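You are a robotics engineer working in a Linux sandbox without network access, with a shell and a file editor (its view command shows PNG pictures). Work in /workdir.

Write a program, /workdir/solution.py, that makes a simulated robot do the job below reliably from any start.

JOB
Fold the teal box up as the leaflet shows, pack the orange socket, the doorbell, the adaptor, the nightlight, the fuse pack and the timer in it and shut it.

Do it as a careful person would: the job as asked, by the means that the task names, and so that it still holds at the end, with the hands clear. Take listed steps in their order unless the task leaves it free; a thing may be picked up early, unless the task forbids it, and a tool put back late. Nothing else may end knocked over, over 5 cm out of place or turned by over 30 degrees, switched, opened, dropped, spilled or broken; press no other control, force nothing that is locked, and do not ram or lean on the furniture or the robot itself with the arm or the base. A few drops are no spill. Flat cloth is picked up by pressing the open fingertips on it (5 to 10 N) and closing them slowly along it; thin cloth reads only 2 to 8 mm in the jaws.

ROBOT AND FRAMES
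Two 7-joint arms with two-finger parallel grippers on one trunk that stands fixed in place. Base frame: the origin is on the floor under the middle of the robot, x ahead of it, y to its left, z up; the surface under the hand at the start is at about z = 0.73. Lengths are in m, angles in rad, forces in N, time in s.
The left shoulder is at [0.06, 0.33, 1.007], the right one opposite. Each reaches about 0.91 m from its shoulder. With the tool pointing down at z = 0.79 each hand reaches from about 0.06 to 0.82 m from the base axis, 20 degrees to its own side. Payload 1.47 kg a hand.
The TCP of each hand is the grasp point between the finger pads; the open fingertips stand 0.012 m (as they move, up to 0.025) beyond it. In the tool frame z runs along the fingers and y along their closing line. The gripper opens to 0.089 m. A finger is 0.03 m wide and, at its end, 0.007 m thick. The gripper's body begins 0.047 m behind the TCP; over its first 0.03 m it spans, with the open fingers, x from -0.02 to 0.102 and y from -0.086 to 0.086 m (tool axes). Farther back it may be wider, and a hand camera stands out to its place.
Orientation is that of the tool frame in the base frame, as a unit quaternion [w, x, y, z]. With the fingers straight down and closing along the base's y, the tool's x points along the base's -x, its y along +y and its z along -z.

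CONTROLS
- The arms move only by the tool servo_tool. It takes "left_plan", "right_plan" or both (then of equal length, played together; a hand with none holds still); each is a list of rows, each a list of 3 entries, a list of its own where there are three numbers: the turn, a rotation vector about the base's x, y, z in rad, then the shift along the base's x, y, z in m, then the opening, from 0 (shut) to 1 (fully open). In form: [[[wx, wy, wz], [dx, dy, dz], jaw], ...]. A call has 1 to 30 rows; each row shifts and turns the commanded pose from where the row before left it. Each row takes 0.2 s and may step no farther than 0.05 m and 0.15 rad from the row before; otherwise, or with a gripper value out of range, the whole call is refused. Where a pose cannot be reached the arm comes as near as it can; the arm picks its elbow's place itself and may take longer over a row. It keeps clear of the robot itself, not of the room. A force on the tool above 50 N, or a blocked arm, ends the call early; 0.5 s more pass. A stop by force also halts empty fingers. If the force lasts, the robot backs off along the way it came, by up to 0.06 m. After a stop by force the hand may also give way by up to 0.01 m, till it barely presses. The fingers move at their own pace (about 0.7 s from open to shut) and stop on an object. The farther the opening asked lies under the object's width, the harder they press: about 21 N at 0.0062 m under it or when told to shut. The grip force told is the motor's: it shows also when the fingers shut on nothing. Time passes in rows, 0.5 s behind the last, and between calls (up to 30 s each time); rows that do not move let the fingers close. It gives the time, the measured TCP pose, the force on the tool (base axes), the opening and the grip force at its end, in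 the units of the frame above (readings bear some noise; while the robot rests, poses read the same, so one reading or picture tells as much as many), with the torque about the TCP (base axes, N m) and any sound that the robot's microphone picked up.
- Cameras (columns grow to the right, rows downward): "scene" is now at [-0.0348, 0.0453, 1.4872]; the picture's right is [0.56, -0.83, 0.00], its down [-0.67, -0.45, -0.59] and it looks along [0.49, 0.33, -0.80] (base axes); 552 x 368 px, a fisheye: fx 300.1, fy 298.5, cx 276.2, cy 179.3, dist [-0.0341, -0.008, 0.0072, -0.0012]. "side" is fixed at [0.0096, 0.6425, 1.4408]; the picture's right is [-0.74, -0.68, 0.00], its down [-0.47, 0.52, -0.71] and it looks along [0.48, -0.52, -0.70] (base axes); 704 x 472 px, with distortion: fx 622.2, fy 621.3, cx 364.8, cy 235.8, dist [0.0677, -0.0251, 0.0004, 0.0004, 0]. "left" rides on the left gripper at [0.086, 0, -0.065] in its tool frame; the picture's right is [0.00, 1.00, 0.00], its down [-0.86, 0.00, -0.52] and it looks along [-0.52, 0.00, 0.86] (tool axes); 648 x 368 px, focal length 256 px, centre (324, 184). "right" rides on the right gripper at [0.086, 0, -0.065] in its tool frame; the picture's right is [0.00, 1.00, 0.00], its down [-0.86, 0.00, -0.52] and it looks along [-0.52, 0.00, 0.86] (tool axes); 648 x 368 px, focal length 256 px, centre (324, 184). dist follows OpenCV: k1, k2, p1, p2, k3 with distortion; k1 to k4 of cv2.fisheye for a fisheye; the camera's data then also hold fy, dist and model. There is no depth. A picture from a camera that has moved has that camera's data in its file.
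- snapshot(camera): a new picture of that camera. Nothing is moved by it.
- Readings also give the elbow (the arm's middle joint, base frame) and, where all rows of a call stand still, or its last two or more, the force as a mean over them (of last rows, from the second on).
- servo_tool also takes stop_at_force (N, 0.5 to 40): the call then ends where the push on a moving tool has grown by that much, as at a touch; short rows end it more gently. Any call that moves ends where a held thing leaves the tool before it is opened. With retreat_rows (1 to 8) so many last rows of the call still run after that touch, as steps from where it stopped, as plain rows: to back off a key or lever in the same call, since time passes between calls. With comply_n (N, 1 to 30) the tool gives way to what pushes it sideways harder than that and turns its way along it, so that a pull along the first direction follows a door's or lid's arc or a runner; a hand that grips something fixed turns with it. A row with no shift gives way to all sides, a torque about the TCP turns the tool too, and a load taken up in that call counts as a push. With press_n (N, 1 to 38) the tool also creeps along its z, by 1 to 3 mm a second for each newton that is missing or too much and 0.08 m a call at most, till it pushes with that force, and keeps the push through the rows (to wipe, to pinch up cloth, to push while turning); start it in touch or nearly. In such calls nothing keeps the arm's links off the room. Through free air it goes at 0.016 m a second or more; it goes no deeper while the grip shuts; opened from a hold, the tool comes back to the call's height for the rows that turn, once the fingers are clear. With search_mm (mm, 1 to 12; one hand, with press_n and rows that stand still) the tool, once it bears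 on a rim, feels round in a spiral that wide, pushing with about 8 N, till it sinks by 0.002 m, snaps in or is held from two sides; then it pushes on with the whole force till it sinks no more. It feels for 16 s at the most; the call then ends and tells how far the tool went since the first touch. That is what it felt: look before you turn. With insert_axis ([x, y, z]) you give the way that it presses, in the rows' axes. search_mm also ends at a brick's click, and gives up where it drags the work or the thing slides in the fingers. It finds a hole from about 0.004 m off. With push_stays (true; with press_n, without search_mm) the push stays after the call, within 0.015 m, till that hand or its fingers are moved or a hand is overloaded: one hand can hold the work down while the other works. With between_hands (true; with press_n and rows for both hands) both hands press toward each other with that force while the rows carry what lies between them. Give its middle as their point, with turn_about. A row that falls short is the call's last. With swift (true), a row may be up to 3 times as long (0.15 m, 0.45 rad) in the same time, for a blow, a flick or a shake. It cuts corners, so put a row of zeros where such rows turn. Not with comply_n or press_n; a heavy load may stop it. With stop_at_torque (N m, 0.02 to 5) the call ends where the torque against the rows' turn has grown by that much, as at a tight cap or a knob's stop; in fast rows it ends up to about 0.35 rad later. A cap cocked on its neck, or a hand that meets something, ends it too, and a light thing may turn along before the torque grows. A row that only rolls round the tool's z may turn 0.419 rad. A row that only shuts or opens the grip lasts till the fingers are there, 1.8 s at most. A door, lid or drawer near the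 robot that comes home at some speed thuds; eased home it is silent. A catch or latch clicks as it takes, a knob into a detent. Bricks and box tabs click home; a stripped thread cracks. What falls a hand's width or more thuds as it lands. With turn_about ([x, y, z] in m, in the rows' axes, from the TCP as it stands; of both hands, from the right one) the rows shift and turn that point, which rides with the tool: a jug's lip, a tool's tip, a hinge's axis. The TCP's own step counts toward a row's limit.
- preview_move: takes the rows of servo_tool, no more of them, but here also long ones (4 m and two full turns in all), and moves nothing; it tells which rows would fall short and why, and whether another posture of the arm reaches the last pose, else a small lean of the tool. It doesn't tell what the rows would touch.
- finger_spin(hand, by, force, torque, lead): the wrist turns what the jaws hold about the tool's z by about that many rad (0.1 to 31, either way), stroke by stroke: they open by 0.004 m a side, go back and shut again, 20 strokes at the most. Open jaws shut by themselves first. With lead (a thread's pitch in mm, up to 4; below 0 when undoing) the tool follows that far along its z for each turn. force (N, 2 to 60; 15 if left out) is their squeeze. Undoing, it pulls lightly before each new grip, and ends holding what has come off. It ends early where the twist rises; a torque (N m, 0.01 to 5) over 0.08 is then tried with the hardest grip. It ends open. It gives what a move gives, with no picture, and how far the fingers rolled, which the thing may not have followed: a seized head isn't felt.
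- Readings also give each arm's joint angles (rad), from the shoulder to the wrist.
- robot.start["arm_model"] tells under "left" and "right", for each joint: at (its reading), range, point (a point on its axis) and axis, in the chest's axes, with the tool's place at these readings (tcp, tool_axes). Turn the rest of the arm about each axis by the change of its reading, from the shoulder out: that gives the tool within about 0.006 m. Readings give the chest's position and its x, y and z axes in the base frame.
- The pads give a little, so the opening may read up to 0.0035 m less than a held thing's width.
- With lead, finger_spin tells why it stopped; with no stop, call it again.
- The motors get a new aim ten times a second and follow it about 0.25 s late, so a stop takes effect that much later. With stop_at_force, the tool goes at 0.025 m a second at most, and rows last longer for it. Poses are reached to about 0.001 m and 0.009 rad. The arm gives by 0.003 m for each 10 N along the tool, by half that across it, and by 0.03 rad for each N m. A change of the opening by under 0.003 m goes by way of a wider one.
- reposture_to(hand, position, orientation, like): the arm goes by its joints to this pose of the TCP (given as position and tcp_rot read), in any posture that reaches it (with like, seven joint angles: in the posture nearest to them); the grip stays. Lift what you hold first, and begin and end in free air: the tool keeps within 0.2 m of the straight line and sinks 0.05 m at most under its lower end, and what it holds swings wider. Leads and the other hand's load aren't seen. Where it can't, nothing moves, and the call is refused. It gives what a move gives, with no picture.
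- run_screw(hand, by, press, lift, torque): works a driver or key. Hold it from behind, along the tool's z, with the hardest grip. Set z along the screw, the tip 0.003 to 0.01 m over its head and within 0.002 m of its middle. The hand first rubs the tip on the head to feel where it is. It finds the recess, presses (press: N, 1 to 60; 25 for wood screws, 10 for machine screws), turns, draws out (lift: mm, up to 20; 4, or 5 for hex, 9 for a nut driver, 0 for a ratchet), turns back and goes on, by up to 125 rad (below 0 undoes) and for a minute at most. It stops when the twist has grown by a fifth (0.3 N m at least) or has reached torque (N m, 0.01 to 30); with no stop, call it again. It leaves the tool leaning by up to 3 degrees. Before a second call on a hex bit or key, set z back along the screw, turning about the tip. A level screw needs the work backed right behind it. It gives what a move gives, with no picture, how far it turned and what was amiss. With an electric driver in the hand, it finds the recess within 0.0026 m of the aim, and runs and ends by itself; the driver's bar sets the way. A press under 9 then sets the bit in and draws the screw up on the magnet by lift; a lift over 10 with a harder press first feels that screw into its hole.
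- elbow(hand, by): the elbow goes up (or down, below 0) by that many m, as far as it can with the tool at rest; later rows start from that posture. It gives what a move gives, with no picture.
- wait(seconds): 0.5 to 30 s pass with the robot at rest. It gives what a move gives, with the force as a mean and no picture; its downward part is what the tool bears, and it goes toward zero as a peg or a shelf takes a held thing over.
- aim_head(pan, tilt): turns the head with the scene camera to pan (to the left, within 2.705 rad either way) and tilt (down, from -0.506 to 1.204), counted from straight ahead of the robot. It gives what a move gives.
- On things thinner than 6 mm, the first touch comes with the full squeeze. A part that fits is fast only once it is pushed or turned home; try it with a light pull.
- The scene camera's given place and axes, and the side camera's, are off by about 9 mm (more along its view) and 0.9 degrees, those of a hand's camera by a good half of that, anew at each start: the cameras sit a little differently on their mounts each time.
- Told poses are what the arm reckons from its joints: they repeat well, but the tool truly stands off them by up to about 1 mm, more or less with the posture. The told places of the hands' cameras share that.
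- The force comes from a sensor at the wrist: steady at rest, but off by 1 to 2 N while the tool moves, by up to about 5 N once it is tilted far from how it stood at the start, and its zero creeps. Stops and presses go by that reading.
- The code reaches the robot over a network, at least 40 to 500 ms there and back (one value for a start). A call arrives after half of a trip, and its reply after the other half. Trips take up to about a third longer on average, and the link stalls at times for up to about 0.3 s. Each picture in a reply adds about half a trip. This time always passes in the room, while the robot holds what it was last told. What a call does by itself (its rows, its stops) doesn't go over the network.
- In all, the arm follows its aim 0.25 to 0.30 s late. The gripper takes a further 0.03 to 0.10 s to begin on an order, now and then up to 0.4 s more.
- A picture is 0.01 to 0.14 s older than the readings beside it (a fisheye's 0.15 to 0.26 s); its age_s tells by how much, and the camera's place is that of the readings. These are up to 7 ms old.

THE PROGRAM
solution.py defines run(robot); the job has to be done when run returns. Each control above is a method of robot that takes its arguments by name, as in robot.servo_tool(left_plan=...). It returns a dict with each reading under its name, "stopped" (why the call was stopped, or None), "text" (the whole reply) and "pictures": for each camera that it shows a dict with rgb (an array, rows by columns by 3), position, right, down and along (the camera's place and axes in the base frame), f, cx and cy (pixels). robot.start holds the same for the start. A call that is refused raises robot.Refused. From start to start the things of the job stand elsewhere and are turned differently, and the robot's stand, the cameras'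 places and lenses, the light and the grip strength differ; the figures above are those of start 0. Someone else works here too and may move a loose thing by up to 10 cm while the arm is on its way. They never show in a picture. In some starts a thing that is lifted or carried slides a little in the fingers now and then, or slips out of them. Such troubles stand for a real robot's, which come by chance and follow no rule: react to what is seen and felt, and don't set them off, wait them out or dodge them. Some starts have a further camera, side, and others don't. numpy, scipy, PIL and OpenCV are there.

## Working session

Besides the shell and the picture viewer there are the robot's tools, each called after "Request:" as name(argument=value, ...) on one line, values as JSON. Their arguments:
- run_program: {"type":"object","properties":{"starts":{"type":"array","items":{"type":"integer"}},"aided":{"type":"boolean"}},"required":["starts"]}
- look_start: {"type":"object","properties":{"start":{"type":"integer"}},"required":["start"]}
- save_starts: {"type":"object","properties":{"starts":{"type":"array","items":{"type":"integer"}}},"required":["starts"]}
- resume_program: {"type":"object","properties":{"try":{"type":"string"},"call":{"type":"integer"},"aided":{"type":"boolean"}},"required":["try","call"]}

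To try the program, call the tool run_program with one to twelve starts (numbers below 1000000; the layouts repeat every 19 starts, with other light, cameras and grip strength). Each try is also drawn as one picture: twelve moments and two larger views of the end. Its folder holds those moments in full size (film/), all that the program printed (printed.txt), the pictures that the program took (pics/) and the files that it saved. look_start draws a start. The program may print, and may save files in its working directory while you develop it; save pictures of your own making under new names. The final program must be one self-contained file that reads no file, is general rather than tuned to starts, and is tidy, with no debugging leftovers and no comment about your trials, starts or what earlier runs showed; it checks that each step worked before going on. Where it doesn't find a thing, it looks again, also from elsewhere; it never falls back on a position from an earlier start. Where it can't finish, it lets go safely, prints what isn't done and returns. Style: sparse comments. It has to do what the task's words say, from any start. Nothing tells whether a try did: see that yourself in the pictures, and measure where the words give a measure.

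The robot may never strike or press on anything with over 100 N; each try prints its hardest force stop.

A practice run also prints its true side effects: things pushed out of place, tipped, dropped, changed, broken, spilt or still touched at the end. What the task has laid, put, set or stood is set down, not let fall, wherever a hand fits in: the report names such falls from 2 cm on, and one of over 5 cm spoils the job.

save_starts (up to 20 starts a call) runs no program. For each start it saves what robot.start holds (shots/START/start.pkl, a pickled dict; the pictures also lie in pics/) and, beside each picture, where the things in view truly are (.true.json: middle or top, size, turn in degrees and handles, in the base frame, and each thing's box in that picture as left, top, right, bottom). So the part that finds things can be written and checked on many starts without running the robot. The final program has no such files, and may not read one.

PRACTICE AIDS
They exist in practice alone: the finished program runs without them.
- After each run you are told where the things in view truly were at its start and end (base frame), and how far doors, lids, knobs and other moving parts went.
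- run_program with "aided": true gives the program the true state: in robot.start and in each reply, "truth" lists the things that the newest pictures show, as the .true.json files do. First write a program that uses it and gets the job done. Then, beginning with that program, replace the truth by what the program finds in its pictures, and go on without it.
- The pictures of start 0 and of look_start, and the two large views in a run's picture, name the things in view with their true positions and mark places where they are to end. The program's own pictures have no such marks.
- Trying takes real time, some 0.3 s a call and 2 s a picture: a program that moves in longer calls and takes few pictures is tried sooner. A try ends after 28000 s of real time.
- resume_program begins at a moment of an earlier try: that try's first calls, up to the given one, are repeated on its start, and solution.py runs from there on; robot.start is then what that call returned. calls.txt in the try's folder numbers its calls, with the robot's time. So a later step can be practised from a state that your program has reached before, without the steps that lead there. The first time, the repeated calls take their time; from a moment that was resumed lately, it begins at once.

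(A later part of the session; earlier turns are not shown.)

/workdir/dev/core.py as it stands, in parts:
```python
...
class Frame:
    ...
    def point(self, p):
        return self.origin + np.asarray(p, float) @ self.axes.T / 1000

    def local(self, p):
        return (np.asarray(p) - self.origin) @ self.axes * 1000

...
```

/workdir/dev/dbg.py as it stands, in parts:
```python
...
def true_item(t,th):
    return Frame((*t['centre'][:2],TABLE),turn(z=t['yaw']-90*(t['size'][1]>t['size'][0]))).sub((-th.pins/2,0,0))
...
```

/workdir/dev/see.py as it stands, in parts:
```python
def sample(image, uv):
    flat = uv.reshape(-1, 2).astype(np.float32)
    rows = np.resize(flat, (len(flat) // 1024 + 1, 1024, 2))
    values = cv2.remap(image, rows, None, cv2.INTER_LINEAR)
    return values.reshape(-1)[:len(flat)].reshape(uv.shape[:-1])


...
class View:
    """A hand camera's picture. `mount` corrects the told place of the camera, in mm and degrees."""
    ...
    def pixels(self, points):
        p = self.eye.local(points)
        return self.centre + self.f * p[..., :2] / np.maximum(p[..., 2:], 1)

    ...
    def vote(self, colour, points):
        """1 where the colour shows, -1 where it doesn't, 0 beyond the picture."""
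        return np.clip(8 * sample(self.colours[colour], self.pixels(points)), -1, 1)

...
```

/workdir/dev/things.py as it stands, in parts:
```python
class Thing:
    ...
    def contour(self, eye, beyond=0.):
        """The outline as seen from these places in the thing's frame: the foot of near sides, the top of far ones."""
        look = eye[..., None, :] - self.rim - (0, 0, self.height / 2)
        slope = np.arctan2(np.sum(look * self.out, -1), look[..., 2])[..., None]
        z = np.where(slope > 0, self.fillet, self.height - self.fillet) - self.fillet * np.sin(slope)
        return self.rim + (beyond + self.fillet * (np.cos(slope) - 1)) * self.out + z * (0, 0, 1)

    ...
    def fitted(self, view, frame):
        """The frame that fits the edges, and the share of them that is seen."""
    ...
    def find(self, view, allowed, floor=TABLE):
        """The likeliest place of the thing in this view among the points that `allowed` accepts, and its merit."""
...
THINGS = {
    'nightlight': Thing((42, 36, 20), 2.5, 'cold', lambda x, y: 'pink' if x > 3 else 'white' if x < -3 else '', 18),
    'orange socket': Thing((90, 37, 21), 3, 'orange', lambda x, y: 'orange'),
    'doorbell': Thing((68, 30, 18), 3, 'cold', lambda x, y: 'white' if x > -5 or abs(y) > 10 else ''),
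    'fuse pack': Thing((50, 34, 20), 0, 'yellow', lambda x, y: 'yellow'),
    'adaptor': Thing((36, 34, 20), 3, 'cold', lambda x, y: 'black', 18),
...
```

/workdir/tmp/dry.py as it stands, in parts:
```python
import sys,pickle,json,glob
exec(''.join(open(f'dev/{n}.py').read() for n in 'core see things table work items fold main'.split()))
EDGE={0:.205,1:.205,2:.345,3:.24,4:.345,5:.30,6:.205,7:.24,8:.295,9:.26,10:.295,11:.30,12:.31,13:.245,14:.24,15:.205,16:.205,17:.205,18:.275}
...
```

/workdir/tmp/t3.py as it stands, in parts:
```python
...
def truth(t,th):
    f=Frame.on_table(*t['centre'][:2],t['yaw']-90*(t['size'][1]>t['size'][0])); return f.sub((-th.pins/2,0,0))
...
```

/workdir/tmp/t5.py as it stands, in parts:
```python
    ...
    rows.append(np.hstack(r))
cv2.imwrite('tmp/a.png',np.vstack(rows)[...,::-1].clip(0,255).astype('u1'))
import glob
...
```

Request:
run_program(starts=[9,0,2,16], aided=true)

```text
start 9: the program ran to its end; ended at 836 s after 386 calls; force stops 1, the hardest at 67 N; side effects: none; picture: runs/041_start9/film.png
truly, at the start (base frame, m): teal box middle [0.422, -0.035, 0.731], turned -175.0 degrees; orange socket middle [0.419, 0.262, 0.74], turned -180.0 degrees; teal box inside top [0.422, -0.037, 0.733], turned -175.0 degrees; doorbell middle [0.429, 0.384, 0.74], turned -91.0 degrees; adaptor middle [0.618, 0.311, 0.74], turned -179.0 degrees; nightlight middle [0.321, 0.336, 0.74], turned 120.0 degrees; fuse pack middle [0.469, 0.206, 0.74], turned -88.0 degrees; timer middle [0.543, 0.212, 0.74], turned 88.0 degrees; teal box left side middle [0.538, -0.025, 0.731], turned to 0.0 degrees (shut 90.0, open 0.0); teal box front wall middle [0.413, 0.063, 0.731], turned to -0.0 degrees (shut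 90.0, open 0.0); teal box back wall middle [0.431, -0.133, 0.731], turned to -0.0 degrees (shut 90.0, open 0.0); teal box left front ear middle [0.529, 0.075, 0.731], turned to -0.0 degrees (shut 90.0, open 0.0); teal box left back ear middle [0.546, -0.122, 0.731], turned to 0.0 degrees (shut 90.0, open 0.0); teal box wall top middle [0.411, 0.091, 0.731], turned to -0.0 degrees (shut 90.0, open 0.0); teal box inner wall middle [0.408, 0.118, 0.731], turned to -0.0 degrees (shut 90.0, open 0.0); teal box right side middle [0.306, -0.045, 0.731], turned to 0.0 degrees (shut 90.0, open 0.0)
truly, at the end (base frame, m): teal box wall top middle [0.298, 0.002, 0.781], turned to 82.5 degrees (shut 90.0, open 0.0); teal box lid middle [0.377, 0.001, 0.781], turned to 92.4 degrees (shut 90.0, open 0.0); teal box lid flap middle [0.307, 0.002, 0.761], turned to 87.2 degrees (shut 90.0, open 0.0); teal box inner wall middle [0.302, 0.002, 0.757], turned to 96.6 degrees (shut 90.0, open 0.0); teal box front wall middle [0.295, 0.002, 0.756], turned to 89.5 degrees (shut 90.0, open 0.0); teal box back wall middle [0.445, 0.001, 0.756], turned to 87.4 degrees (shut 90.0, open 0.0); teal box right back ear middle [0.44, -0.064, 0.756], turned to 89.6 degrees (shut 90.0, open 0.0); teal box right front ear middle [0.298, -0.061, 0.756], turned to 89.6 degrees (shut 90.0, open 0.0); teal box left lid wing middle [0.374, 0.089, 0.762], turned to 87.7 degrees (shut 90.0, open 0.0); teal box right lid wing middle [0.373, -0.087, 0.762], turned to 87.7 degrees (shut 90.0, open 0.0); teal box left back ear middle [0.441, 0.065, 0.756], turned to 89.6 degrees (shut 90.0, open 0.0); teal box left side middle [0.37, 0.093, 0.756], turned to 89.2 degrees (shut 90.0, open 0.0); teal box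 right side middle [0.369, -0.091, 0.756], turned to 89.2 degrees (shut 90.0, open 0.0); box leaflet middle [0.753, -0.003, 0.863], turned -105.0 degrees
truly, parts that move: teal box left side turns from 90 (shut) to 0 (open) degrees: 0 at the start, 0 to 137.1 on the way, 89.2 at the end; teal box front wall turns from 90 (shut) to 0 (open) degrees: -0 at the start, -0 to 90.7 on the way, 89.5 at the end; teal box back wall turns from 90 (shut) to 0 (open) degrees: -0 at the start, -0.5 to 90.5 on the way, 87.4 at the end; teal box left front ear turns from 90 (shut) to 0 (open) degrees: -0 at the start, -3.6 to 146.1 on the way, 89.6 at the end; teal box left back ear turns from 90 (shut) to 0 (open) degrees: 0 at the start, -3.8 to 161.4 on the way, 89.6 at the end; teal box wall top turns from 90 (shut) to 0 (open) degrees: -0 at the start, -0 to 97.2 on the way, 82.5 at the end; teal box inner wall turns from 90 (shut) to 0 (open) degrees: -0 at the start, -0 to 109.7 on the way, 96.6 at the end; teal box right side turns from 90 (shut) to 0 (open) degrees: 0 at the start, 0 to 134.1 on the way, 89.2 at the end

start 0: the program ran to its end; ended at 86 s after 38 calls; force stops 0; side effects: none; picture: runs/041_start0/film.png
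truly, at the start (base frame, m): teal box middle [0.36, 0.038, 0.731], turned 174.0 degrees; orange socket middle [0.27, 0.306, 0.74], turned -83.0 degrees; teal box inside top [0.36, 0.037, 0.733], turned 174.0 degrees; doorbell middle [0.373, 0.267, 0.74], turned 12.0 degrees; adaptor middle [0.495, 0.377, 0.74], turned -111.0 degrees; nightlight middle [0.389, 0.363, 0.74], turned 30.0 degrees; fuse pack middle [0.614, 0.217, 0.74], turned 171.0 degrees; timer middle [0.523, 0.25, 0.74], turned 76.0 degrees; teal box left front ear middle [0.486, 0.125, 0.731], turned to -0.0 degrees (shut 90.0, open 0.0); teal box left side middle [0.475, 0.026, 0.731], turned to 0.0 degrees (shut 90.0, open 0.0); teal box front wall middle [0.371, 0.137, 0.731], turned to -0.0 degrees (shut 90.0, open 0.0); teal box wall top middle [0.374, 0.164, 0.731], turned to -0.0 degrees (shut 90.0, open 0.0); teal box inner wall middle [0.377, 0.192, 0.731], turned to -0.0 degrees (shut 90.0, open 0.0); box leaflet middle [0.658, -0.075, 0.863], turned -92.0 degrees; teal box left back ear middle [0.464, -0.072, 0.731], turned to 0.0 degrees (shut 90.0, open 0.0); teal box back wall middle [0.349, -0.06, 0.731], turned to -0.0 degrees (shut 90.0, open 0.0)
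truly, at the end (base frame, m): teal box middle [0.36, 0.038, 0.731], turned 174.0 degrees; orange socket middle [0.27, 0.306, 0.74], turned -83.0 degrees; teal box inside top [0.36, 0.037, 0.733], turned 174.0 degrees; doorbell middle [0.373, 0.267, 0.74], turned 12.0 degrees; adaptor middle [0.495, 0.377, 0.74], turned -111.0 degrees; nightlight middle [0.389, 0.363, 0.74], turned 30.0 degrees; fuse pack middle [0.614, 0.217, 0.74], turned 171.0 degrees; timer middle [0.523, 0.25, 0.74], turned 76.0 degrees; teal box lid middle [0.339, -0.153, 0.731], turned to 0.0 degrees (shut 90.0, open 0.0); teal box lid flap middle [0.329, -0.241, 0.731], turned to 0.0 degrees (shut 90.0, open 0.0); teal box left lid wing middle [0.443, -0.167, 0.731], turned to 0.0 degrees (shut 90.0, open 0.0); teal box back wall middle [0.349, -0.06, 0.731], turned to -0.0 degrees (shut 90.0, open 0.0); teal box right lid wing middle [0.233, -0.144, 0.731], turned to 0.0 degrees (shut 90.0, open 0.0); teal box left back ear middle [0.464, -0.072, 0.731], turned to 0.0 degrees (shut 90.0, open 0.0); teal box right back ear middle [0.234, -0.047, 0.731], turned to 0.0 degrees (shut 90.0, open 0.0); teal box inner wall middle [0.377, 0.192, 0.731], turned to -0.0 degrees (shut 90.0, open 0.0)
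truly, parts that move: teal box left front ear turns from 90 (shut) to 0 (open) degrees: -0 at the start, -0 to -0 on the way, -0 at the end; teal box left side turns from 90 (shut) to 0 (open) degrees: 0 at the start, 0 to 0 on the way, 0 at the end; teal box front wall turns from 90 (shut) to 0 (open) degrees: -0 at the start, -0 to -0 on the way, -0 at the end; teal box wall top turns from 90 (shut) to 0 (open) degrees: -0 at the start, -0 to -0 on the way, -0 at the end; teal box inner wall turns from 90 (shut) to 0 (open) degrees: -0 at the start, -0 to -0 on the way, -0 at the end; teal box left back ear turns from 90 (shut) to 0 (open) degrees: 0 at the start, 0 to 0 on the way, 0 at the end; teal box back wall turns from 90 (shut) to 0 (open) degrees: -0 at the start, -0 to -0 on the way, -0 at the end; teal box left lid wing turns from 90 (shut) to 0 (open) degrees: 0 at the start, 0 to 0 on the way, 0 at the end

start 2: the program ran to its end; ended at 300 s after 167 calls; force stops 0; side effects: none; picture: runs/041_start2/film.png
truly, at the start (base frame, m): teal box middle [0.483, -0.193, 0.731], turned 179.0 degrees; orange socket middle [0.496, 0.066, 0.74], turned -170.0 degrees; teal box inside top [0.483, -0.195, 0.733], turned 179.0 degrees; doorbell middle [0.564, 0.179, 0.74], turned 115.0 degrees; adaptor middle [0.726, 0.12, 0.74], turned 20.0 degrees; nightlight middle [0.711, -0.037, 0.74], turned -155.0 degrees; fuse pack middle [0.386, 0.167, 0.74], turned 161.0 degrees; timer middle [0.611, 0.03, 0.74], turned -99.0 degrees; teal box front wall middle [0.484, -0.094, 0.731], turned to -0.0 degrees (shut 90.0, open 0.0); teal box right side middle [0.367, -0.191, 0.731], turned to 0.0 degrees (shut 90.0, open 0.0); teal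 box right front ear middle [0.368, -0.091, 0.731], turned to -0.0 degrees (shut 90.0, open 0.0); teal box wall top middle [0.485, -0.066, 0.731], turned to -0.0 degrees (shut 90.0, open 0.0); teal box inner wall middle [0.485, -0.039, 0.731], turned to -0.0 degrees (shut 90.0, open 0.0); teal box back wall middle [0.481, -0.292, 0.731], turned to -0.0 degrees (shut 90.0, open 0.0); teal box right back ear middle [0.365, -0.289, 0.731], turned to 0.0 degrees (shut 90.0, open 0.0); teal box left side middle [0.599, -0.195, 0.731], turned to 0.0 degrees (shut 90.0, open 0.0)
truly, at the end (base frame, m): teal box middle [0.483, -0.193, 0.731], turned 179.0 degrees; orange socket middle [0.475, 0.275, 0.74], turned 90.0 degrees; teal box inside top [0.483, -0.195, 0.733], turned 179.0 degrees; doorbell middle [0.567, 0.276, 0.74], turned -180.0 degrees; adaptor middle [0.666, 0.276, 0.74], turned 90.0 degrees; nightlight middle [0.711, -0.037, 0.74], turned -155.0 degrees; fuse pack middle [0.403, 0.274, 0.74], turned -180.0 degrees; timer middle [0.61, 0.36, 0.74], turned -180.0 degrees; teal box lid middle [0.48, -0.385, 0.731], turned to 0.0 degrees (shut 90.0, open 0.0); teal box right lid wing middle [0.374, -0.387, 0.731], turned to 0.0 degrees (shut 90.0, open 0.0); teal box lid flap middle [0.478, -0.474, 0.731], turned to 0.0 degrees (shut 90.0, open 0.0); teal box back wall middle [0.481, -0.292, 0.731], turned to -0.0 degrees (shut 90.0, open 0.0); teal box left lid wing middle [0.585, -0.39, 0.731], turned to 0.0 degrees (shut 90.0, open 0.0); teal box right back ear middle [0.365, -0.289, 0.731], turned to 0.0 degrees (shut 90.0, open 0.0); teal box left back ear middle [0.597, -0.293, 0.731], turned to 0.0 degrees (shut 90.0, open 0.0); teal box right side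 middle [0.367, -0.191, 0.731], turned to 0.0 degrees (shut 90.0, open 0.0)
truly, parts that move: teal box front wall turns from 90 (shut) to 0 (open) degrees: -0 at the start, -0 to -0 on the way, -0 at the end; teal box right side turns from 90 (shut) to 0 (open) degrees: 0 at the start, 0 to 0 on the way, 0 at the end; teal box right front ear turns from 90 (shut) to 0 (open) degrees: -0 at the start, -0 to -0 on the way, -0 at the end; teal box wall top turns from 90 (shut) to 0 (open) degrees: -0 at the start, -0 to -0 on the way, -0 at the end; teal box inner wall turns from 90 (shut) to 0 (open) degrees: -0 at the start, -0 to -0 on the way, -0 at the end; teal box back wall turns from 90 (shut) to 0 (open) degrees: -0 at the start, -0 to -0 on the way, -0 at the end; teal box right back ear turns from 90 (shut) to 0 (open) degrees: 0 at the start, 0 to 0 on the way, 0 at the end; teal box left side turns from 90 (shut) to 0 (open) degrees: 0 at the start, 0 to 0 on the way, 0 at the end

start 16: the program ran to its end; ended at 104 s after 62 calls; force stops 0; side effects: none; picture: runs/041_start16/film.png
truly, at the start (base frame, m): teal box middle [0.402, 0.021, 0.731], turned -154.0 degrees; orange socket middle [0.325, 0.209, 0.74], turned -152.0 degrees; teal box inside top [0.403, 0.02, 0.733], turned -154.0 degrees; doorbell middle [0.557, 0.164, 0.74], turned -104.0 degrees; adaptor middle [0.645, 0.248, 0.74], turned 165.0 degrees; nightlight middle [0.278, 0.352, 0.74], turned 3.0 degrees; fuse pack middle [0.504, 0.29, 0.74], turned 30.0 degrees; timer middle [0.438, 0.189, 0.743], turned -67.0 degrees; teal box back wall middle [0.445, -0.067, 0.731], turned to -0.0 degrees (shut 90.0, open 0.0); teal box right side middle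 [0.298, -0.03, 0.731], turned to 0.0 degrees (shut 90.0, open 0.0); teal box right back ear middle [0.341, -0.118, 0.731], turned to 0.0 degrees (shut 90.0, open 0.0); teal box front wall middle [0.359, 0.11, 0.731], turned to -0.0 degrees (shut 90.0, open 0.0); teal box left side middle [0.506, 0.072, 0.731], turned to -0.0 degrees (shut 90.0, open 0.0); teal box lid middle [0.486, -0.151, 0.731], turned to 0.0 degrees (shut 90.0, open 0.0); teal box left back ear middle [0.549, -0.016, 0.731], turned to 0.0 degrees (shut 90.0, open 0.0); teal box right front ear middle [0.254, 0.06, 0.731], turned to -0.0 degrees (shut 90.0, open 0.0)
truly, at the end (base frame, m): teal box middle [0.402, 0.021, 0.731], turned -154.0 degrees; orange socket middle [0.325, 0.209, 0.74], turned -152.0 degrees; teal box inside top [0.403, 0.02, 0.733], turned -154.0 degrees; doorbell middle [0.557, 0.164, 0.74], turned -104.0 degrees; adaptor middle [0.645, 0.248, 0.74], turned 165.0 degrees; nightlight middle [0.312, 0.356, 0.74], turned 0.0 degrees; fuse pack middle [0.504, 0.29, 0.74], turned 30.0 degrees; timer middle [0.438, 0.189, 0.743], turned -67.0 degrees; teal box right lid wing middle [0.393, -0.2, 0.731], turned to 0.0 degrees (shut 90.0, open 0.0); teal box right back ear middle [0.341, -0.118, 0.731], turned to 0.0 degrees (shut 90.0, open 0.0); teal box lid middle [0.486, -0.151, 0.731], turned to 0.0 degrees (shut 90.0, open 0.0); teal box back wall middle [0.445, -0.067, 0.731], turned to -0.0 degrees (shut 90.0, open 0.0); teal box lid flap middle [0.525, -0.231, 0.731], turned to 0.0 degrees (shut 90.0, open 0.0); teal box right side middle [0.298, -0.03, 0.731], turned to 0.0 degrees (shut 90.0, open 0.0); teal box left front ear middle [0.462, 0.162, 0.731], turned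 to -0.0 degrees (shut 90.0, open 0.0); teal box left lid wing middle [0.583, -0.108, 0.731], turned to 0.0 degrees (shut 90.0, open 0.0)
truly, parts that move: teal box back wall turns from 90 (shut) to 0 (open) degrees: -0 at the start, -0 to -0 on the way, -0 at the end; teal box right side turns from 90 (shut) to 0 (open) degrees: 0 at the start, 0 to 0 on the way, 0 at the end; teal box right back ear turns from 90 (shut) to 0 (open) degrees: 0 at the start, 0 to 0 on the way, 0 at the end; teal box front wall turns from 90 (shut) to 0 (open) degrees: -0 at the start, -0 to -0 on the way, -0 at the end; teal box left side turns from 90 (shut) to 0 (open) degrees: -0 at the start, -0 to -0 on the way, -0 at the end; teal box lid turns from 90 (shut) to 0 (open) degrees: 0 at the start, 0 to 0 on the way, 0 at the end; teal box left back ear turns from 90 (shut) to 0 (open) degrees: 0 at the start, 0 to 0 on the way, 0 at the end; teal box right front ear turns from 90 (shut) to 0 (open) degrees: -0 at the start, -0 to -0 on the way, -0 at the end
```

```bash
cd /workdir; dev/L 041_start9 '^==|^   |\|\| [^t]' 210
```

```text
#### runs/041_start9
== 0 look over the table call 0 t 0
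 spot nightlight True [313.8 331.6] 31 err [0.5 -0.2] 1
 spot orange socket True [418.4 260.9] 0 err [0.6 1.1] 0
 spot doorbell True [428.2 383.5] 89 err [0.5 -0.8] 0
 spot fuse pack True [468.9 206.3] 2 err [0. -0.3] -0
 spot adaptor True [617.3 300.2] 92 err [-1.8 0.9] 1
 spot timer True [534.2 212.4] -2 err [0.2 0.] 0
 table 0.245 [260.2 658.2] [720.7 240. 730.] {'left': array([1.8, 5. , 11.1, -0.1, -0.2, -0.1]), 'right': array([-4.8, -2.4, -4.1, -0.2, 0.2, 0.3])} [422. -35.1 730.] 5.174122177936543
== 1 clear a space call 10 t 24
 spot timer True [533.8 211.4] -2 err [-0.2 -0.9] 0
 spot timer True [533.6 211.3] -3 err [-0.4 -1.1] -1
 spot fuse pack True [468. 206.5] 2 err [1. -0.5] -0
 spot fuse pack True [467.9 206.3] 2 err [1.1 -0.3] -0
== 2 slide the blank there call 34 t 67
 fit 42 [446.9 0.4] 0.7 sup((265), 295) 0s err [-0.1 0.4] -0.3 
== 3 lift the side walls call 42 t 85
 fit 60 [445.8 0.6] 1.4 sup((245), 254) 0s err [-0.2 0.6] 0.4 rbe=1/0
== 4 fold the side walls up call 60 t 106
 fit 67 [446.4 0.] 1.6 sup((188), 198) 1s err [-0.6 0.] -0.4 lfe=0/-1 lbe=-1/-1 rbe=1/-0
== 5 fold the ears in call 67 t 151
 fit 76 [445.9 -0.1] 1.8 sup((196), 205) 1s err [-0.1 -0.1] -0.2 lfe=80/76 lbe=-1/-1
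 fit 85 [445.6 -0.2] 2.0 sup((189), 194) 0s err [-0.4 -0.1] -0.0 lfe=77/76 lbe=-1/-1 rfe=80/77
 fit 95 [445.4 1.1] 2.2 sup((191), 197) 1s err [-0.6 0.1] 0.2 lfe=76/76 lbe=95/97 rfe=78/77
 fit 105 [445. 2.2] 2.4 sup((180), 194) 1s err [-0. 0.2] 0.4 lfe=76/76 lbe=97/97 rfe=78/77 rbe=70/96
== 6 fold and lock the front wall call 105 t 259
 peek 100 [-1.1 -4.1] 1.6 fw=91 wt=11 iw=9 ls=89 lfe=90 lbe=97 rfe=92
 peek open [-1. -2.1] 0.6 fw=89 wt=69 iw=10 ls=90 lfe=90 lbe=97 rfe=99
 peek 215 [-1. -2.1] 0.6 fw=87 wt=92 iw=28 ls=90 lfe=89 lbe=97 rs=90 rfe=89
 peek 240 [-0. -1.2] 0.6 fw=89 wt=97 iw=57 ls=90 lfe=90 lbe=97 rs=90 rfe=90
[136 307] fold_front:1051 |l [-0.2 70.9 77.7] e[0. 0. 0.] F[-0.3 0.4 0.2] g0.0 || heard: click, click || touch
 fit 139 [444.5 -0.3] 2.7 sup((328), 333) 0s err [-0.5 -1.2] -0.3 fw=90/90 wt=75/81 iw=97/98 lfe=90/90 lbe=99/97 rfe=90/90 rbe=98/96
== 7 fold the back wall up call 139 t 311
 peek 105 [-0.5 1.3] 0.3 fw=90 wt=82 iw=99 l=18 lf=1 ls=89 lfe=90 rfe=90
 fit 156 [444.1 -0.6] 2.7 sup((173), 190) 1s err [0.1 -1.6] -0.3 fw=89/90 wt=79/81 iw=98/98 lf=0/1 ls=90/89 lfe=90/90 rs=90/89 rfe=90/90
== 8 fold the wings of the lid call 156 t 377
 peek beside [-86.5 -26.3] -2.7 fw=90 wt=82 iw=98 ls=89 lfe=90 rs=89 rfe=90
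 peek beside [-6.6 -30.1] -2.7 fw=90 wt=82 iw=98 ls=89 lfe=90 rs=89 rfe=90
 fit 185 [444. -0.9] 2.6 sup((194), 219) 1s err [-0. -0.9] -0.4 fw=89/90 wt=78/82 iw=98/97 lf=1/1 ls=89/89 lfe=90/90 rs=89/89 rfe=90/90
== 9 fold the flap call 185 t 465
 fit 197 [444.3 -0.5] 2.7 sup((176), 214) 1s err [0.2 -1.5] -0.3 fw=89/90 wt=80/82 iw=97/97 lf=65/60 ls=89/89 lfe=78/90 rs=90/89 rfe=78/90
== 10 turn the box call 197 t 502
 fit 206 [378.2 -0.9] 90.0 sup((387), 395) 0s err [-0.9 -0.2] -0.0 ls=89/89 llw=57/55 lfe=90/90 lbe=99/96 rs=89/89 rlw=56/55 rfe=90/90 rbe=98/96
== 11 pack the things call 206 t 525
 spot nightlight True [313.7 331.5] 30 err [0.4 -0.3] 0
 spot nightlight False 
 spot nightlight True [314. 331.4] 31 err [0.6 -0.4] 1
 spot nightlight True [313.6 331.8] 30 err [0.5 0.] -0
 spot nightlight False 
 spot nightlight True [314.3 331.5] 31 err [0.9 -0.6] 1
 spot nightlight True [313.9 331.7] 30 err [0.7 -0.1] -0
 spot nightlight False 
 spot nightlight True [314.1 331.4] 31 err [0.7 -0.6] 1
 spot nightlight True [313.6 331.6] 30 err [0.4 -0.1] 0
 spot nightlight True [313.8 331.6] 30 err [0.6 -0.2] 0
 fit 235 [377.7 -0.5] 90.1 sup((238), 265) 0s err [-0.5 0.3] 0.1 fw=90/90 wt=92/82 iw=115/97 bw=37/40 ls=90/89 lfe=90/90 lbe=96/96 rbe=99/96
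 fit 245 [377.5 -0.4] 89.9 sup((289), 299) 0s err [-0.4 0.5] -0.1 fw=90/90 wt=84/82 iw=97/97 bw=39/40 ls=89/89 llw=57/55 lfe=90/90 lbe=90/90
 spot orange socket True [418.2 260.8] 0 err [0.8 1.2] 0
 spot orange socket True [417.9 260.7] 0 err [1.1 1.3] 0
 fit 256 [377.5 -0.6] 89.9 sup((201), 229) 0s err [-0.6 0.5] -0.1 fw=90/90 wt=86/82 iw=97/97 bw=39/40 lbe=90/90 rs=87/89 rfe=90/90 rbe=96/96
 fit 266 [377.6 -0.6] 89.9 sup((245), 257) 0s err [-0.6 0.4] -0.1 fw=90/90 wt=85/82 iw=97/97 bw=39/40 rs=88/89 rlw=54/55 rfe=90/90 rbe=91/90
 spot doorbell True [428. 383.3] 89 err [0.7 -1.] 0
 spot doorbell True [428. 382.7] 90 err [1.3 -1.] 1
 fit 277 [377.5 -0.1] 90.0 sup((186), 211) 0s err [-0.1 0.5] 0.0 fw=91/90 wt=84/82 iw=97/97 ls=90/89 lfe=90/90 rs=87/89 rfe=90/90 rbe=90/90
 fit 284 [377.3 -0.1] 90.0 sup((240), 245) 0s err [-0.1 0.7] 0.0 fw=90/90 wt=87/82 iw=97/97 ls=90/89 lfe=90/90 rs=87/89 rfe=90/90 rbe=90/90
 spot fuse pack True [505.1 379.9] 90 err [0.1 -0.9] 0
 spot fuse pack True [504.8 379.9] 90 err [0.1 -1.2] 0
 fit 295 [377.6 -0.1] 90.0 sup((205), 238) 0s err [-0.1 0.4] -0.0 fw=91/90 wt=86/82 iw=97/97 ls=90/89 lfe=90/90 rs=87/89 rfe=90/90 rbe=90/90
 fit 302 [377.4 -0.1] 90.0 sup((255), 284) 0s err [-0.1 0.6] 0.0 fw=90/90 wt=88/82 iw=97/97 ls=90/89 lfe=90/90 rs=88/89 rfe=90/90 rbe=90/90
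 spot adaptor True [617.5 302.2] 91 err [0.2 0.7] 0
 spot adaptor True [617.3 301.7] 90 err [-0.3 0.8] -1
 fit 313 [377.3 0.2] 90.0 sup((259), 274) 0s err [0.2 0.7] -0.0 fw=90/90 wt=84/82 iw=97/97 bw=36/40 lfe=90/90 rs=88/89 rfe=90/90 rbe=91/90
 fit 320 [377.4 -0.4] 89.9 sup((302), 323) 0s err [-0.4 0.6] -0.1 fw=90/90 wt=83/82 iw=97/97 bw=38/40 rs=89/89 rlw=56/55 rfe=90/90 rbe=91/90
 spot timer True [533.9 288.9] -90 err [1.1 -1.1] -0
 spot timer True [534.3 289.4] -91 err [0.6 -0.7] -1
 fit 331 [377.5 0.1] 90.1 sup((203), 231) 0s err [0.1 0.5] 0.1 fw=89/90 wt=84/82 iw=97/97 bw=38/40 ls=89/89 lfe=90/90 lbe=91/90 rfe=90/90
 fit 338 [377.4 0.1] 90.0 sup((243), 250) 0s err [0.1 0.6] -0.0 fw=90/90 wt=85/82 iw=97/97 bw=38/40 ls=90/89 llw=51/55 lfe=90/90 lbe=91/90
== 12 lower the lid call 339 t 717
 peek wings [0.9 -1.6] 1.0 bw=42 l=6 lf=60 llw=91 lbe=90 rlw=85 rbe=90
 peek e80 [1.9 1.4] -1.0 bw=68 l=10 lf=60 llw=86 lbe=90 rs=89 rlw=87 rbe=90
 peek e110 [0.9 3.4] 0.0 l=17 lf=60 ls=89 llw=89 lbe=90 rs=89 rlw=86 rbe=90
 peek e130 [-0.1 6.4] 0.0 l=35 lf=60 ls=89 llw=88 lbe=90 rs=89 rlw=88 rbe=90
 peek e145 [-0.1 8.4] 0.0 l=49 lf=60 ls=89 llw=90 lbe=90 rs=89 rlw=89 rbe=90
 peek e162 [-0.1 8.4] 0.0 l=64 ls=89 llw=88 lbe=90 rs=89 rlw=88 rfe=90 rbe=90
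 fit 363 [369.3 0.4] 90.3 sup((354), 385) 1s err [-0.6 -0.3] 0.3 l=64/64 lf=62/60 ls=89/89 llw=88/87 lfe=90/90 lbe=50/90 rs=89/89 rlw=88/87 rfe=90/90
== 13 tuck the flap in call 363 t 769
 peek brace [0.6 1.3] -0.3 bw=90 l=64 ls=89 llw=87 lbe=90 rs=89 rlw=87 rbe=90
 peek flap [0.6 0.3] -0.3 fw=90 wt=82 iw=97 bw=90 l=67 lf=105 lbe=90 rbe=90
 peek in [0.6 -0.7] -0.3 fw=90 wt=82 iw=97 bw=88 l=76 lf=100 lbe=90 rbe=90
 peek pressed [0.6 -0.7] -0.3 fw=90 wt=82 iw=97 bw=88 l=92 lf=87 lbe=90 rbe=90
[382 836] look_across:1190 |l [17.8 56.4 182.6] e[0. 0. 0.] F[1.4 -1.2 1.1] g88.8 |r [-20.7 -63.9 189.7] e[0. 0. 0.] F[0. 0.9 0.] g88.8 || stops so far: 1, the hardest at 67 N || stopped in row 12 (right hand):
== FAILED Failed('a move was stopped: stopped in row 12 (right hand): the force on the tool passed its limit at 67 N (the readings are from after the stop) (hand on the other arm); the commanded pose is now the
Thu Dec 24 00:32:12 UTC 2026
```

```bash
cd /workdir; for s in 0 2 16; do dev/L 041_start$s '^==|^   |\|\| [^t]' 150; done
```

```text
#### runs/041_start0
== 0 look over the table call 0 t 0
 spot nightlight True [385.1 370.6] -60 err [0.5 0.5] 0
 spot orange socket True [270.8 306.3] 97 err [-0.2 0.8] -0
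 spot doorbell True [373. 266.8] -168 err [0. -0.2] -0
 spot fuse pack True [614. 215.5] 81 err [-1.4 -0.3] 0
 spot adaptor True [503.4 373.1] 159 err [-0.2 0.6] -0
 spot timer True [514.7 251.8] -14 err [0.5 -0.3] -0
 table 0.2 [43.7 567.1] [573.5 145. 730.] {'left': array([-3.2, 2.8, 1.1, 0.5, -0.3, 0.5]), 'right': array([-2.2, -2.4, -12.3, 0.3, -0.2, 0.2])} [360.
== 1 clear a space call 10 t 24
 spot orange socket False 
 spot orange socket True [270.1 306.] 97 err [0. 0.1] -0
 spot orange socket False 
 spot orange socket True [270.1 306.2] 97 err [-0.2 0.1] -0
 spot orange socket False 
 spot orange socket True [270.3 306.1] 97 err [-0.1 0.3] -0
 spot orange socket False 
 spot orange socket True [270.2 306.2] 97 err [-0.2 0.3] -0
 spot orange socket False 
 spot orange socket True [270.6 306.] 97 err [0.1 0.6] 0
 spot orange socket False 
 spot orange socket True [270.4 306.2] 97 err [-0.1 0.4] 0
== FAILED Failed('the orange socket could not be picked up')
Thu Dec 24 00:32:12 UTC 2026
#### runs/041_start2
== 0 look over the table call 0 t 0
 spot nightlight True [712.8 -44.7] 113 err [1.3 1.6] -2
 spot orange socket True [496.4 66.1] 11 err [-0.4 -0.1] 1
 spot doorbell True [563.3 178.9] -65 err [0.2 0.7] 0
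 spot fuse pack True [386.4 168.5] 71 err [1.5 0.1] -0
 spot adaptor True [722.7 130.2] -69 err [-1.7 0.4] 1
 spot timer False 
 spot timer False 
 spot timer False 
 spot timer True [619.1 27.6] 171 err [0.6 1.1] -0
 table 0.345 [-75.5 789.4] [790.9 -20. 730.] {'left': array([4.6, 3.4, 1.2, 0.4, 0.1, 0.4]), 'right': array([3.2, 5.3, -2.1, -0.4, -0.6, -0.])} [482.7
== 1 clear a space call 15 t 32
 spot doorbell True [562.5 178.8] -65 err [0.5 1.4] 0
 spot doorbell True [562.3 179.1] -65 err [0.8 1.5] 0
 spot fuse pack True [385.1 166.5] 71 err [-0.7 0.7] 0
 spot fuse pack True [384.8 166.6] 71 err [-0.7 1.] -0
 spot adaptor True [721.6 128.5] -70 err [-0.5 -1.2] 0
 spot adaptor True [661.8 115.1] -70 err [-0.4 -2.1] 0
 spot adaptor True [662. 115.1] -70 err [-0.3 -1.9] -0
 spot adaptor True [662.1 115.1] -69 err [-0.3 -1.8] 1
 spot orange socket True [495.7 65.2] 10 err [0.4 0.8] 0
 spot orange socket True [495.2 64.9] 10 err [1. 0.9] 0
 spot timer True [618.9 27.4] 171 err [0.8 1.4] -0
 spot timer True [618.3 27.] 171 err [1.3 1.8] -0
 spot nightlight True [712.3 -44.8] 115 err [1.4 2.1] -0
 spot nightlight False 
 spot nightlight False 
 spot nightlight False 
 spot nightlight False 
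 spot nightlight False 
 spot nightlight True [712.9 -42.6] 113 err [3.1 0.7] -2
 spot nightlight True [712.2 -44.8] 115 err [1.4 2.2] -0
 spot nightlight False 
 spot nightlight False 
 spot nightlight False 
 spot nightlight False 
 spot nightlight False 
 spot nightlight True [712.9 -42.6] 113 err [3.1 0.7] -2
 spot nightlight True [712.1 -44.6] 115 err [1.6 2.2] -0
 spot nightlight False 
 spot nightlight False 
 spot nightlight False 
 spot nightlight False 
 spot nightlight False 
 spot nightlight True [712.8 -42.6] 113 err [3.2 0.7] -2
 spot nightlight True [711.8 -44.4] 115 err [1.9 2.4] -0
 spot nightlight False 
 spot nightlight False 
 spot nightlight False 
 spot nightlight False 
 spot nightlight False 
 spot nightlight True [710.7 -41.8] 113 err [4.8 2.3] -2
 spot nightlight True [711.9 -44.5] 115 err [1.8 2.4] -0
 spot nightlight False 
 spot nightlight False 
 spot nightlight False 
 spot nightlight False 
 spot nightlight False 
 spot nightlight True [710.2 -41.7] 112 err [5.1 2.7] -3
 spot nightlight True [712. -44.3] 114 err [1.9 2.1] -1
 spot nightlight False 
 spot nightlight False 
 spot nightlight False 
 spot nightlight False 
 spot nightlight False 
 spot nightlight True [710.3 -41.6] 113 err [5.1 2.6] -2
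== FAILED Failed('the nightlight could not be picked up')
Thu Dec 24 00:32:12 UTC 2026
#### runs/041_start16
== 0 look over the table call 0 t 0
 spot nightlight True [278. 358.6] -88 err [2.4 0.4] -1
 spot orange socket True [324.2 207.8] 28 err [1.3 0.7] 0
 spot doorbell True [556. 165.] 77 err [-0.7 -1.3] 1
 spot fuse pack True [501.9 288.8] 120 err [0. -2.5] 0
 spot adaptor True [642.3 239.2] 75 err [-0.2 0.3] -0
 spot timer True [443.9 191.6] -158 err [2.6 -0.1] -1
 table 0.2 [-166.5 621.4] [601.4 120. 730.] {'left': array([-3.5, -4.7, -4.8, 0.1, 0.5, -0.1]), 'right': array([0.5, -0.6, -7.8, 0. , -0.2, 0.3])} [40
== 1 clear a space call 10 t 23
 spot nightlight True [276.4 361.5] -87 err [-0.6 -1.1] -0
 spot nightlight True [275.9 361.2] -87 err [-0.3 -1.6] -0
 spot fuse pack True [501.6 289.8] 120 err [-1.1 -2.2] 0
 spot fuse pack False 
 spot fuse pack True [501.6 288.8] 120 err [-0.1 -2.7] 0
 spot fuse pack True [501.5 289.8] 120 err [-1.1 -2.3] 0
 spot fuse pack False 
 spot fuse pack True [501.4 289.1] 120 err [-0.5 -2.7] 0
 spot fuse pack True [501.3 290.] 120 err [-1.4 -2.4] 0
 spot fuse pack False 
 spot fuse pack True [501.6 289.2] 120 err [-0.6 -2.5] 0
 spot fuse pack True [501.4 290.] 120 err [-1.3 -2.2] 0
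 spot fuse pack False 
 spot fuse pack True [501.9 289.] 120 err [-0.1 -2.3] 0
 spot fuse pack True [501.2 290.1] 120 err [-1.5 -2.3] 0
 spot fuse pack False 
 spot fuse pack True [501.5 288.8] 120 err [-0.2 -2.8] 0
 spot fuse pack True [501.4 290.1] 120 err [-1.4 -2.2] 0
 spot fuse pack False 
 spot fuse pack True [501.7 289.1] 120 err [-0.4 -2.5] 0
== FAILED Failed('the fuse pack could not be picked up')
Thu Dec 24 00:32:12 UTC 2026
```

```bash
cd /workdir
cat > dev/v.py <<'E'
import sys,pickle,json,glob,os
os.chdir('/workdir')
STATE=''
exec(''.join(open(f'dev/{n}.py').read() for n in 'core see things table work items fold main dbg'.split()))
def load(run,n):
    d=pickle.load(open(glob.glob(f'runs/{run}*/v{n:04d}.pkl')[0],'rb'))
    d['pic']['rgb']=cv2.imdecode(d['pic']['rgb'],1); v=View(d['hand'],d['pic'],d['mount']); v.n=n; v.d=d; v.truth=d['truth']; return v
def numbers(run): return sorted(int(f[-8:-4]) for f in glob.glob(f'runs/{run}*/v*.pkl'))
def montage(ims,cols,width=None):
    if width: ims=[cv2.resize(i,(width,int(width*i.shape[0]/i.shape[1])),interpolation=cv2.INTER_AREA) for i in ims]
    ims=ims+[ims[0]*0]*(-len(ims)%cols)
    cv2.imwrite('tmp/a.png',np.vstack([np.hstack(ims[k:k+cols]) for k in range(0,len(ims),cols)])[...,::-1].clip(0,255).astype('u1'))
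def label(im,t): 
    im=np.ascontiguousarray(im); cv2.putText(im,str(t),(4,18),0,.6,(255,255,0),2); return im
if __name__=='__main__':
    o=dict(a.split('=') for a in sys.argv[1:] if '=' in a); ims=[]
    for a in sys.argv[1:]:
        if '=' not in a:
            run,ns=a.split(':'); ims+=[label(load(run,int(n)).d['pic']['rgb'],n) for n in ns.split(',')]
    montage(ims,int(o.get('c',2)),int(o.get('w',648)))
E
for s in 0 2 16; do ls runs/041_start$s/v*.pkl | sed 's/.*v0*//; s/.pkl//' | tr '\n' ' '; echo; done;  ls runs/041_start9/v*.pkl | sed 's/.*v0*//; s/.pkl//' | tr '\n' ' '
```

```text
3 4 6 7 9 10 12 14 16 18 20 22 24 26 28 30 32 34 
2 3 5 6 8 9 11 13 15 17 19 29 31 41 43 45 47 57 59 69 71 81 83 85 87 89 91 93 95 97 99 101 103 105 107 109 111 113 115 117 119 121 123 125 127 129 131 133 135 137 139 141 143 145 147 149 151 153 155 157 159 161 163 
3 4 6 7 9 10 12 14 24 26 28 30 32 34 36 38 40 42 44 46 48 50 52 54 56 58 
3 4 6 7 9 10 12 14 24 26 41 42 59 60 66 67 75 76 84 85 94 95 104 105 114 115 118 119 122 123 125 126 138 139 148 149 155 156 163 173 184 185 196 197 205 206 209 211 213 215 217 219 221 223 225 227 229 234 235 244 245 248 250 255 256 265 266 269 271 276 277 283 284 287 289 294 295 301 302 305 307 312 313 319 320 323 325 330 331 337 338 342 343 345 346 348 349 351 352 354 355 357 358 362 363 367 368 370 371 373 374 378 379 
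```

```bash
cd /workdir; python3 dev/v.py 041_start0:12,14 041_start2:81,83 041_start16:24,26 041_start9:209,211,234 c=3 w=480
```

```text
(no output)
```

View /workdir/tmp/a.png

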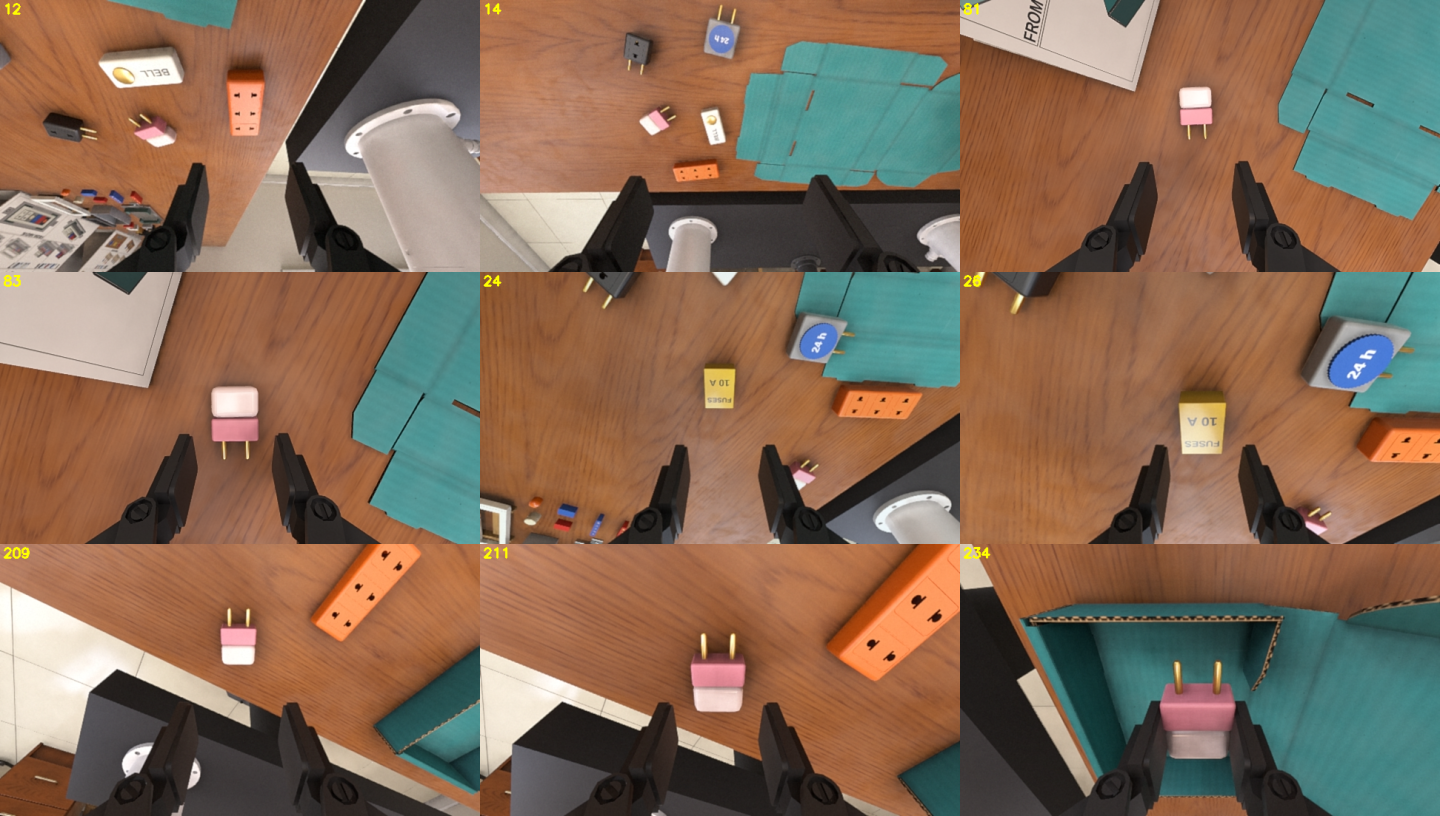

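```bash
cd /workdir; cat > tmp/t7.py <<'E'
exec(open('dev/v.py').read().split("if __name__")[0])
for run,n,name in (('041_start0',12,'orange socket'),('041_start2',83,'nightlight'),('041_start16',26,'fuse pack'),('041_start9',211,'nightlight'),('041_start2',2,'timer'),('041_start2',3,'timer'),('041_start2',5,'timer'),('041_start2',6,'timer'),('041_start2',8,'timer'),('041_start2',85,'nightlight'),('041_start2',87,'nightlight'),('041_start2',89,'nightlight')):
    v=load(run,n); th=THINGS[name]
    g=true_item(load(run,numbers(run)[6]).truth[name] if name not in v.truth or n<10 else v.truth[name],th)
    m,f=th.find(v,lambda p:np.linalg.norm(p-g.origin,axis=-1)<.15)
    print(run,n,name,round(m,2),f and g.local(f.origin)[:2],'uv',v.pixels(g.origin),'true:',{c:(round(float(v.vote(c,g.point(p)).mean()),2),np.median([sample(ch,v.pixels(g.point(p))) for ch in cv2.split(v.rgb)],1)) for c,p in th.patches.items()},'around',round(float(v.vote(th.tint,g.point(th.contour(g.local(v.eye.origin),4))).mean()),2),'seen',round(th.fitted(v,g)[1],2),'wood',np.median([sample(ch,v.pixels(g.point(th.contour(g.local(v.eye.origin),9)))) for ch in cv2.split(v.rgb)],1))
E
python3 tmp/t7.py
```

```text
041_start0 12 orange socket 0.37 [18.4  0.8] uv [330.7 135.4] true: {np.str_('orange'): (0.15, array([253.2, 172.7, 140.3], dtype=float32))} around -1.0 seen 0.88 wood [164.1 118.8  95.5]
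041_start2 83 nightlight 0.79 [1.4 2.2] uv [314.  185.5] true: {np.str_('pink'): (0.68, array([220.7, 137.2, 145.7], dtype=float32)), np.str_('white'): (0.02, array([251.7, 225.2, 217. ], dtype=float32))} around -1.0 seen 0.98 wood [141.9  95.1  68.8]
041_start16 26 fuse pack 0.76 [-2.1 -2.3] uv [322.4 192.5] true: {np.str_('yellow'): (0.83, array([232.4, 211.3, 169.3], dtype=float32))} around -1.0 seen 0.8 wood [139.7  98.2  75.5]
041_start9 211 nightlight 0.72 [ 0.7 -0.3] uv [320.9 179.4] true: {np.str_('pink'): (1.0, array([231.2, 141.5, 153.3], dtype=float32)), np.str_('white'): (-0.32, array([244.2, 214. , 206.1], dtype=float32))} around -0.99 seen 0.97 wood [133.   80.4  51.9]
041_start2 2 timer 0.48 [-2.   4.3] uv [208.9 233.7] true: {np.str_('blue'): (0.11, array([ 97.6, 129.3, 169. ], dtype=float32)), np.str_('grey'): (0.22, array([148.9, 120.8, 110.5], dtype=float32))} around -0.05 seen 0.76 wood [146.6  93.2  62.7]
041_start2 3 timer 0.0 None uv [440.4 233.3] true: {np.str_('blue'): (-0.9, array([41.2, 38.7, 38.3], dtype=float32)), np.str_('grey'): (-1.0, array([45.5, 41.6, 40.9], dtype=float32))} around 0.14 seen 0.42 wood [142.   93.7  64.8]
041_start2 5 timer 0.0 None uv [496.2  -9.5] true: {np.str_('blue'): (0.11, array([0., 0., 0.], dtype=float32)), np.str_('grey'): (0.17, array([73.1, 47. , 32.4], dtype=float32))} around -0.27 seen 0.29 wood [0. 0. 0.]
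041_start2 6 timer 0.29 [-4.3  2.7] uv [144.8  -7.5] true: {np.str_('blue'): (0.17, array([0., 0., 0.], dtype=float32)), np.str_('grey'): (-0.19, array([64.6, 53.4, 48.3], dtype=float32))} around -0.4 seen 0.32 wood [0. 0. 0.]
041_start2 8 timer 0.0 None uv [532.7 -34.6] true: {np.str_('blue'): (0.0, array([0., 0., 0.], dtype=float32)), np.str_('grey'): (0.0, array([0., 0., 0.], dtype=float32))} around -0.25 seen 0.19 wood [0. 0. 0.]
041_start2 85 nightlight 0.0 None uv [ 732.8 -266.1] true: {np.str_('pink'): (0.0, array([0., 0., 0.], dtype=float32)), np.str_('white'): (0.0, array([0., 0., 0.], dtype=float32))} around 0.0 seen 0.0 wood [0. 0. 0.]
041_start2 87 nightlight 0.77 [ 3.6 -2.5] uv [494.8 289. ] true: {np.str_('pink'): (0.54, array([250.3, 183.8, 195.9], dtype=float32)), np.str_('white'): (0.29, array([241.2, 228.1, 218.8], dtype=float32))} around -0.5 seen 1.0 wood [135.   88.2  63.1]
041_start2 89 nightlight 0.0 None uv [703.9 -75.7] true: {np.str_('pink'): (0.0, array([0., 0., 0.], dtype=float32)), np.str_('white'): (0.0, array([0., 0., 0.], dtype=float32))} around 0.0 seen 0.0 wood [0. 0. 0.]
```

Request:
save_starts(starts=[19,20,21,22,23,24,25,26,27,28,29,30,31,32,33,34,35,36,37,38])

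```text
shots/19: start.pkl, pics/000_scene.true.json, pics/000_right.true.json, pics/000_left.true.json, pics/000_side.true.json
shots/20: start.pkl, pics/000_scene.true.json, pics/000_right.true.json, pics/000_left.true.json, pics/000_side.true.json
shots/21: start.pkl, pics/000_scene.true.json, pics/000_right.true.json, pics/000_left.true.json, pics/000_side.true.json
shots/22: start.pkl, pics/000_scene.true.json, pics/000_right.true.json, pics/000_left.true.json, pics/000_side.true.json
shots/23: start.pkl, pics/000_scene.true.json, pics/000_right.true.json, pics/000_left.true.json, pics/000_side.true.json
shots/24: start.pkl, pics/000_scene.true.json, pics/000_right.true.json, pics/000_left.true.json, pics/000_side.true.json
shots/25: start.pkl, pics/000_scene.true.json, pics/000_right.true.json, pics/000_left.true.json, pics/000_side.true.json
shots/26: start.pkl, pics/000_scene.true.json, pics/000_right.true.json, pics/000_left.true.json, pics/000_side.true.json
shots/27: start.pkl, pics/000_scene.true.json, pics/000_right.true.json, pics/000_left.true.json, pics/000_side.true.json
shots/28: start.pkl, pics/000_scene.true.json, pics/000_right.true.json, pics/000_left.true.json, pics/000_side.true.json
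shots/29: start.pkl, pics/000_scene.true.json, pics/000_right.true.json, pics/000_left.true.json, pics/000_side.true.json
shots/30: start.pkl, pics/000_scene.true.json, pics/000_right.true.json, pics/000_left.true.json, pics/000_side.true.json
shots/31: start.pkl, pics/000_scene.true.json, pics/000_right.true.json, pics/000_left.true.json, pics/000_side.true.json
shots/32: start.pkl, pics/000_scene.true.json, pics/000_right.true.json, pics/000_left.true.json, pics/000_side.true.json
shots/33: start.pkl, pics/000_scene.true.json, pics/000_right.true.json, pics/000_left.true.json, pics/000_side.true.json
shots/34: start.pkl, pics/000_scene.true.json, pics/000_right.true.json, pics/000_left.true.json, pics/000_side.true.json
shots/35: start.pkl, pics/000_scene.true.json, pics/000_right.true.json, pics/000_left.true.json, pics/000_side.true.json
shots/36: start.pkl, pics/000_scene.true.json, pics/000_right.true.json, pics/000_left.true.json, pics/000_side.true.json
shots/37: start.pkl, pics/000_scene.true.json, pics/000_right.true.json, pics/000_left.true.json, pics/000_side.true.json
shots/38: start.pkl, pics/000_scene.true.json, pics/000_right.true.json, pics/000_left.true.json, pics/000_side.true.json
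```

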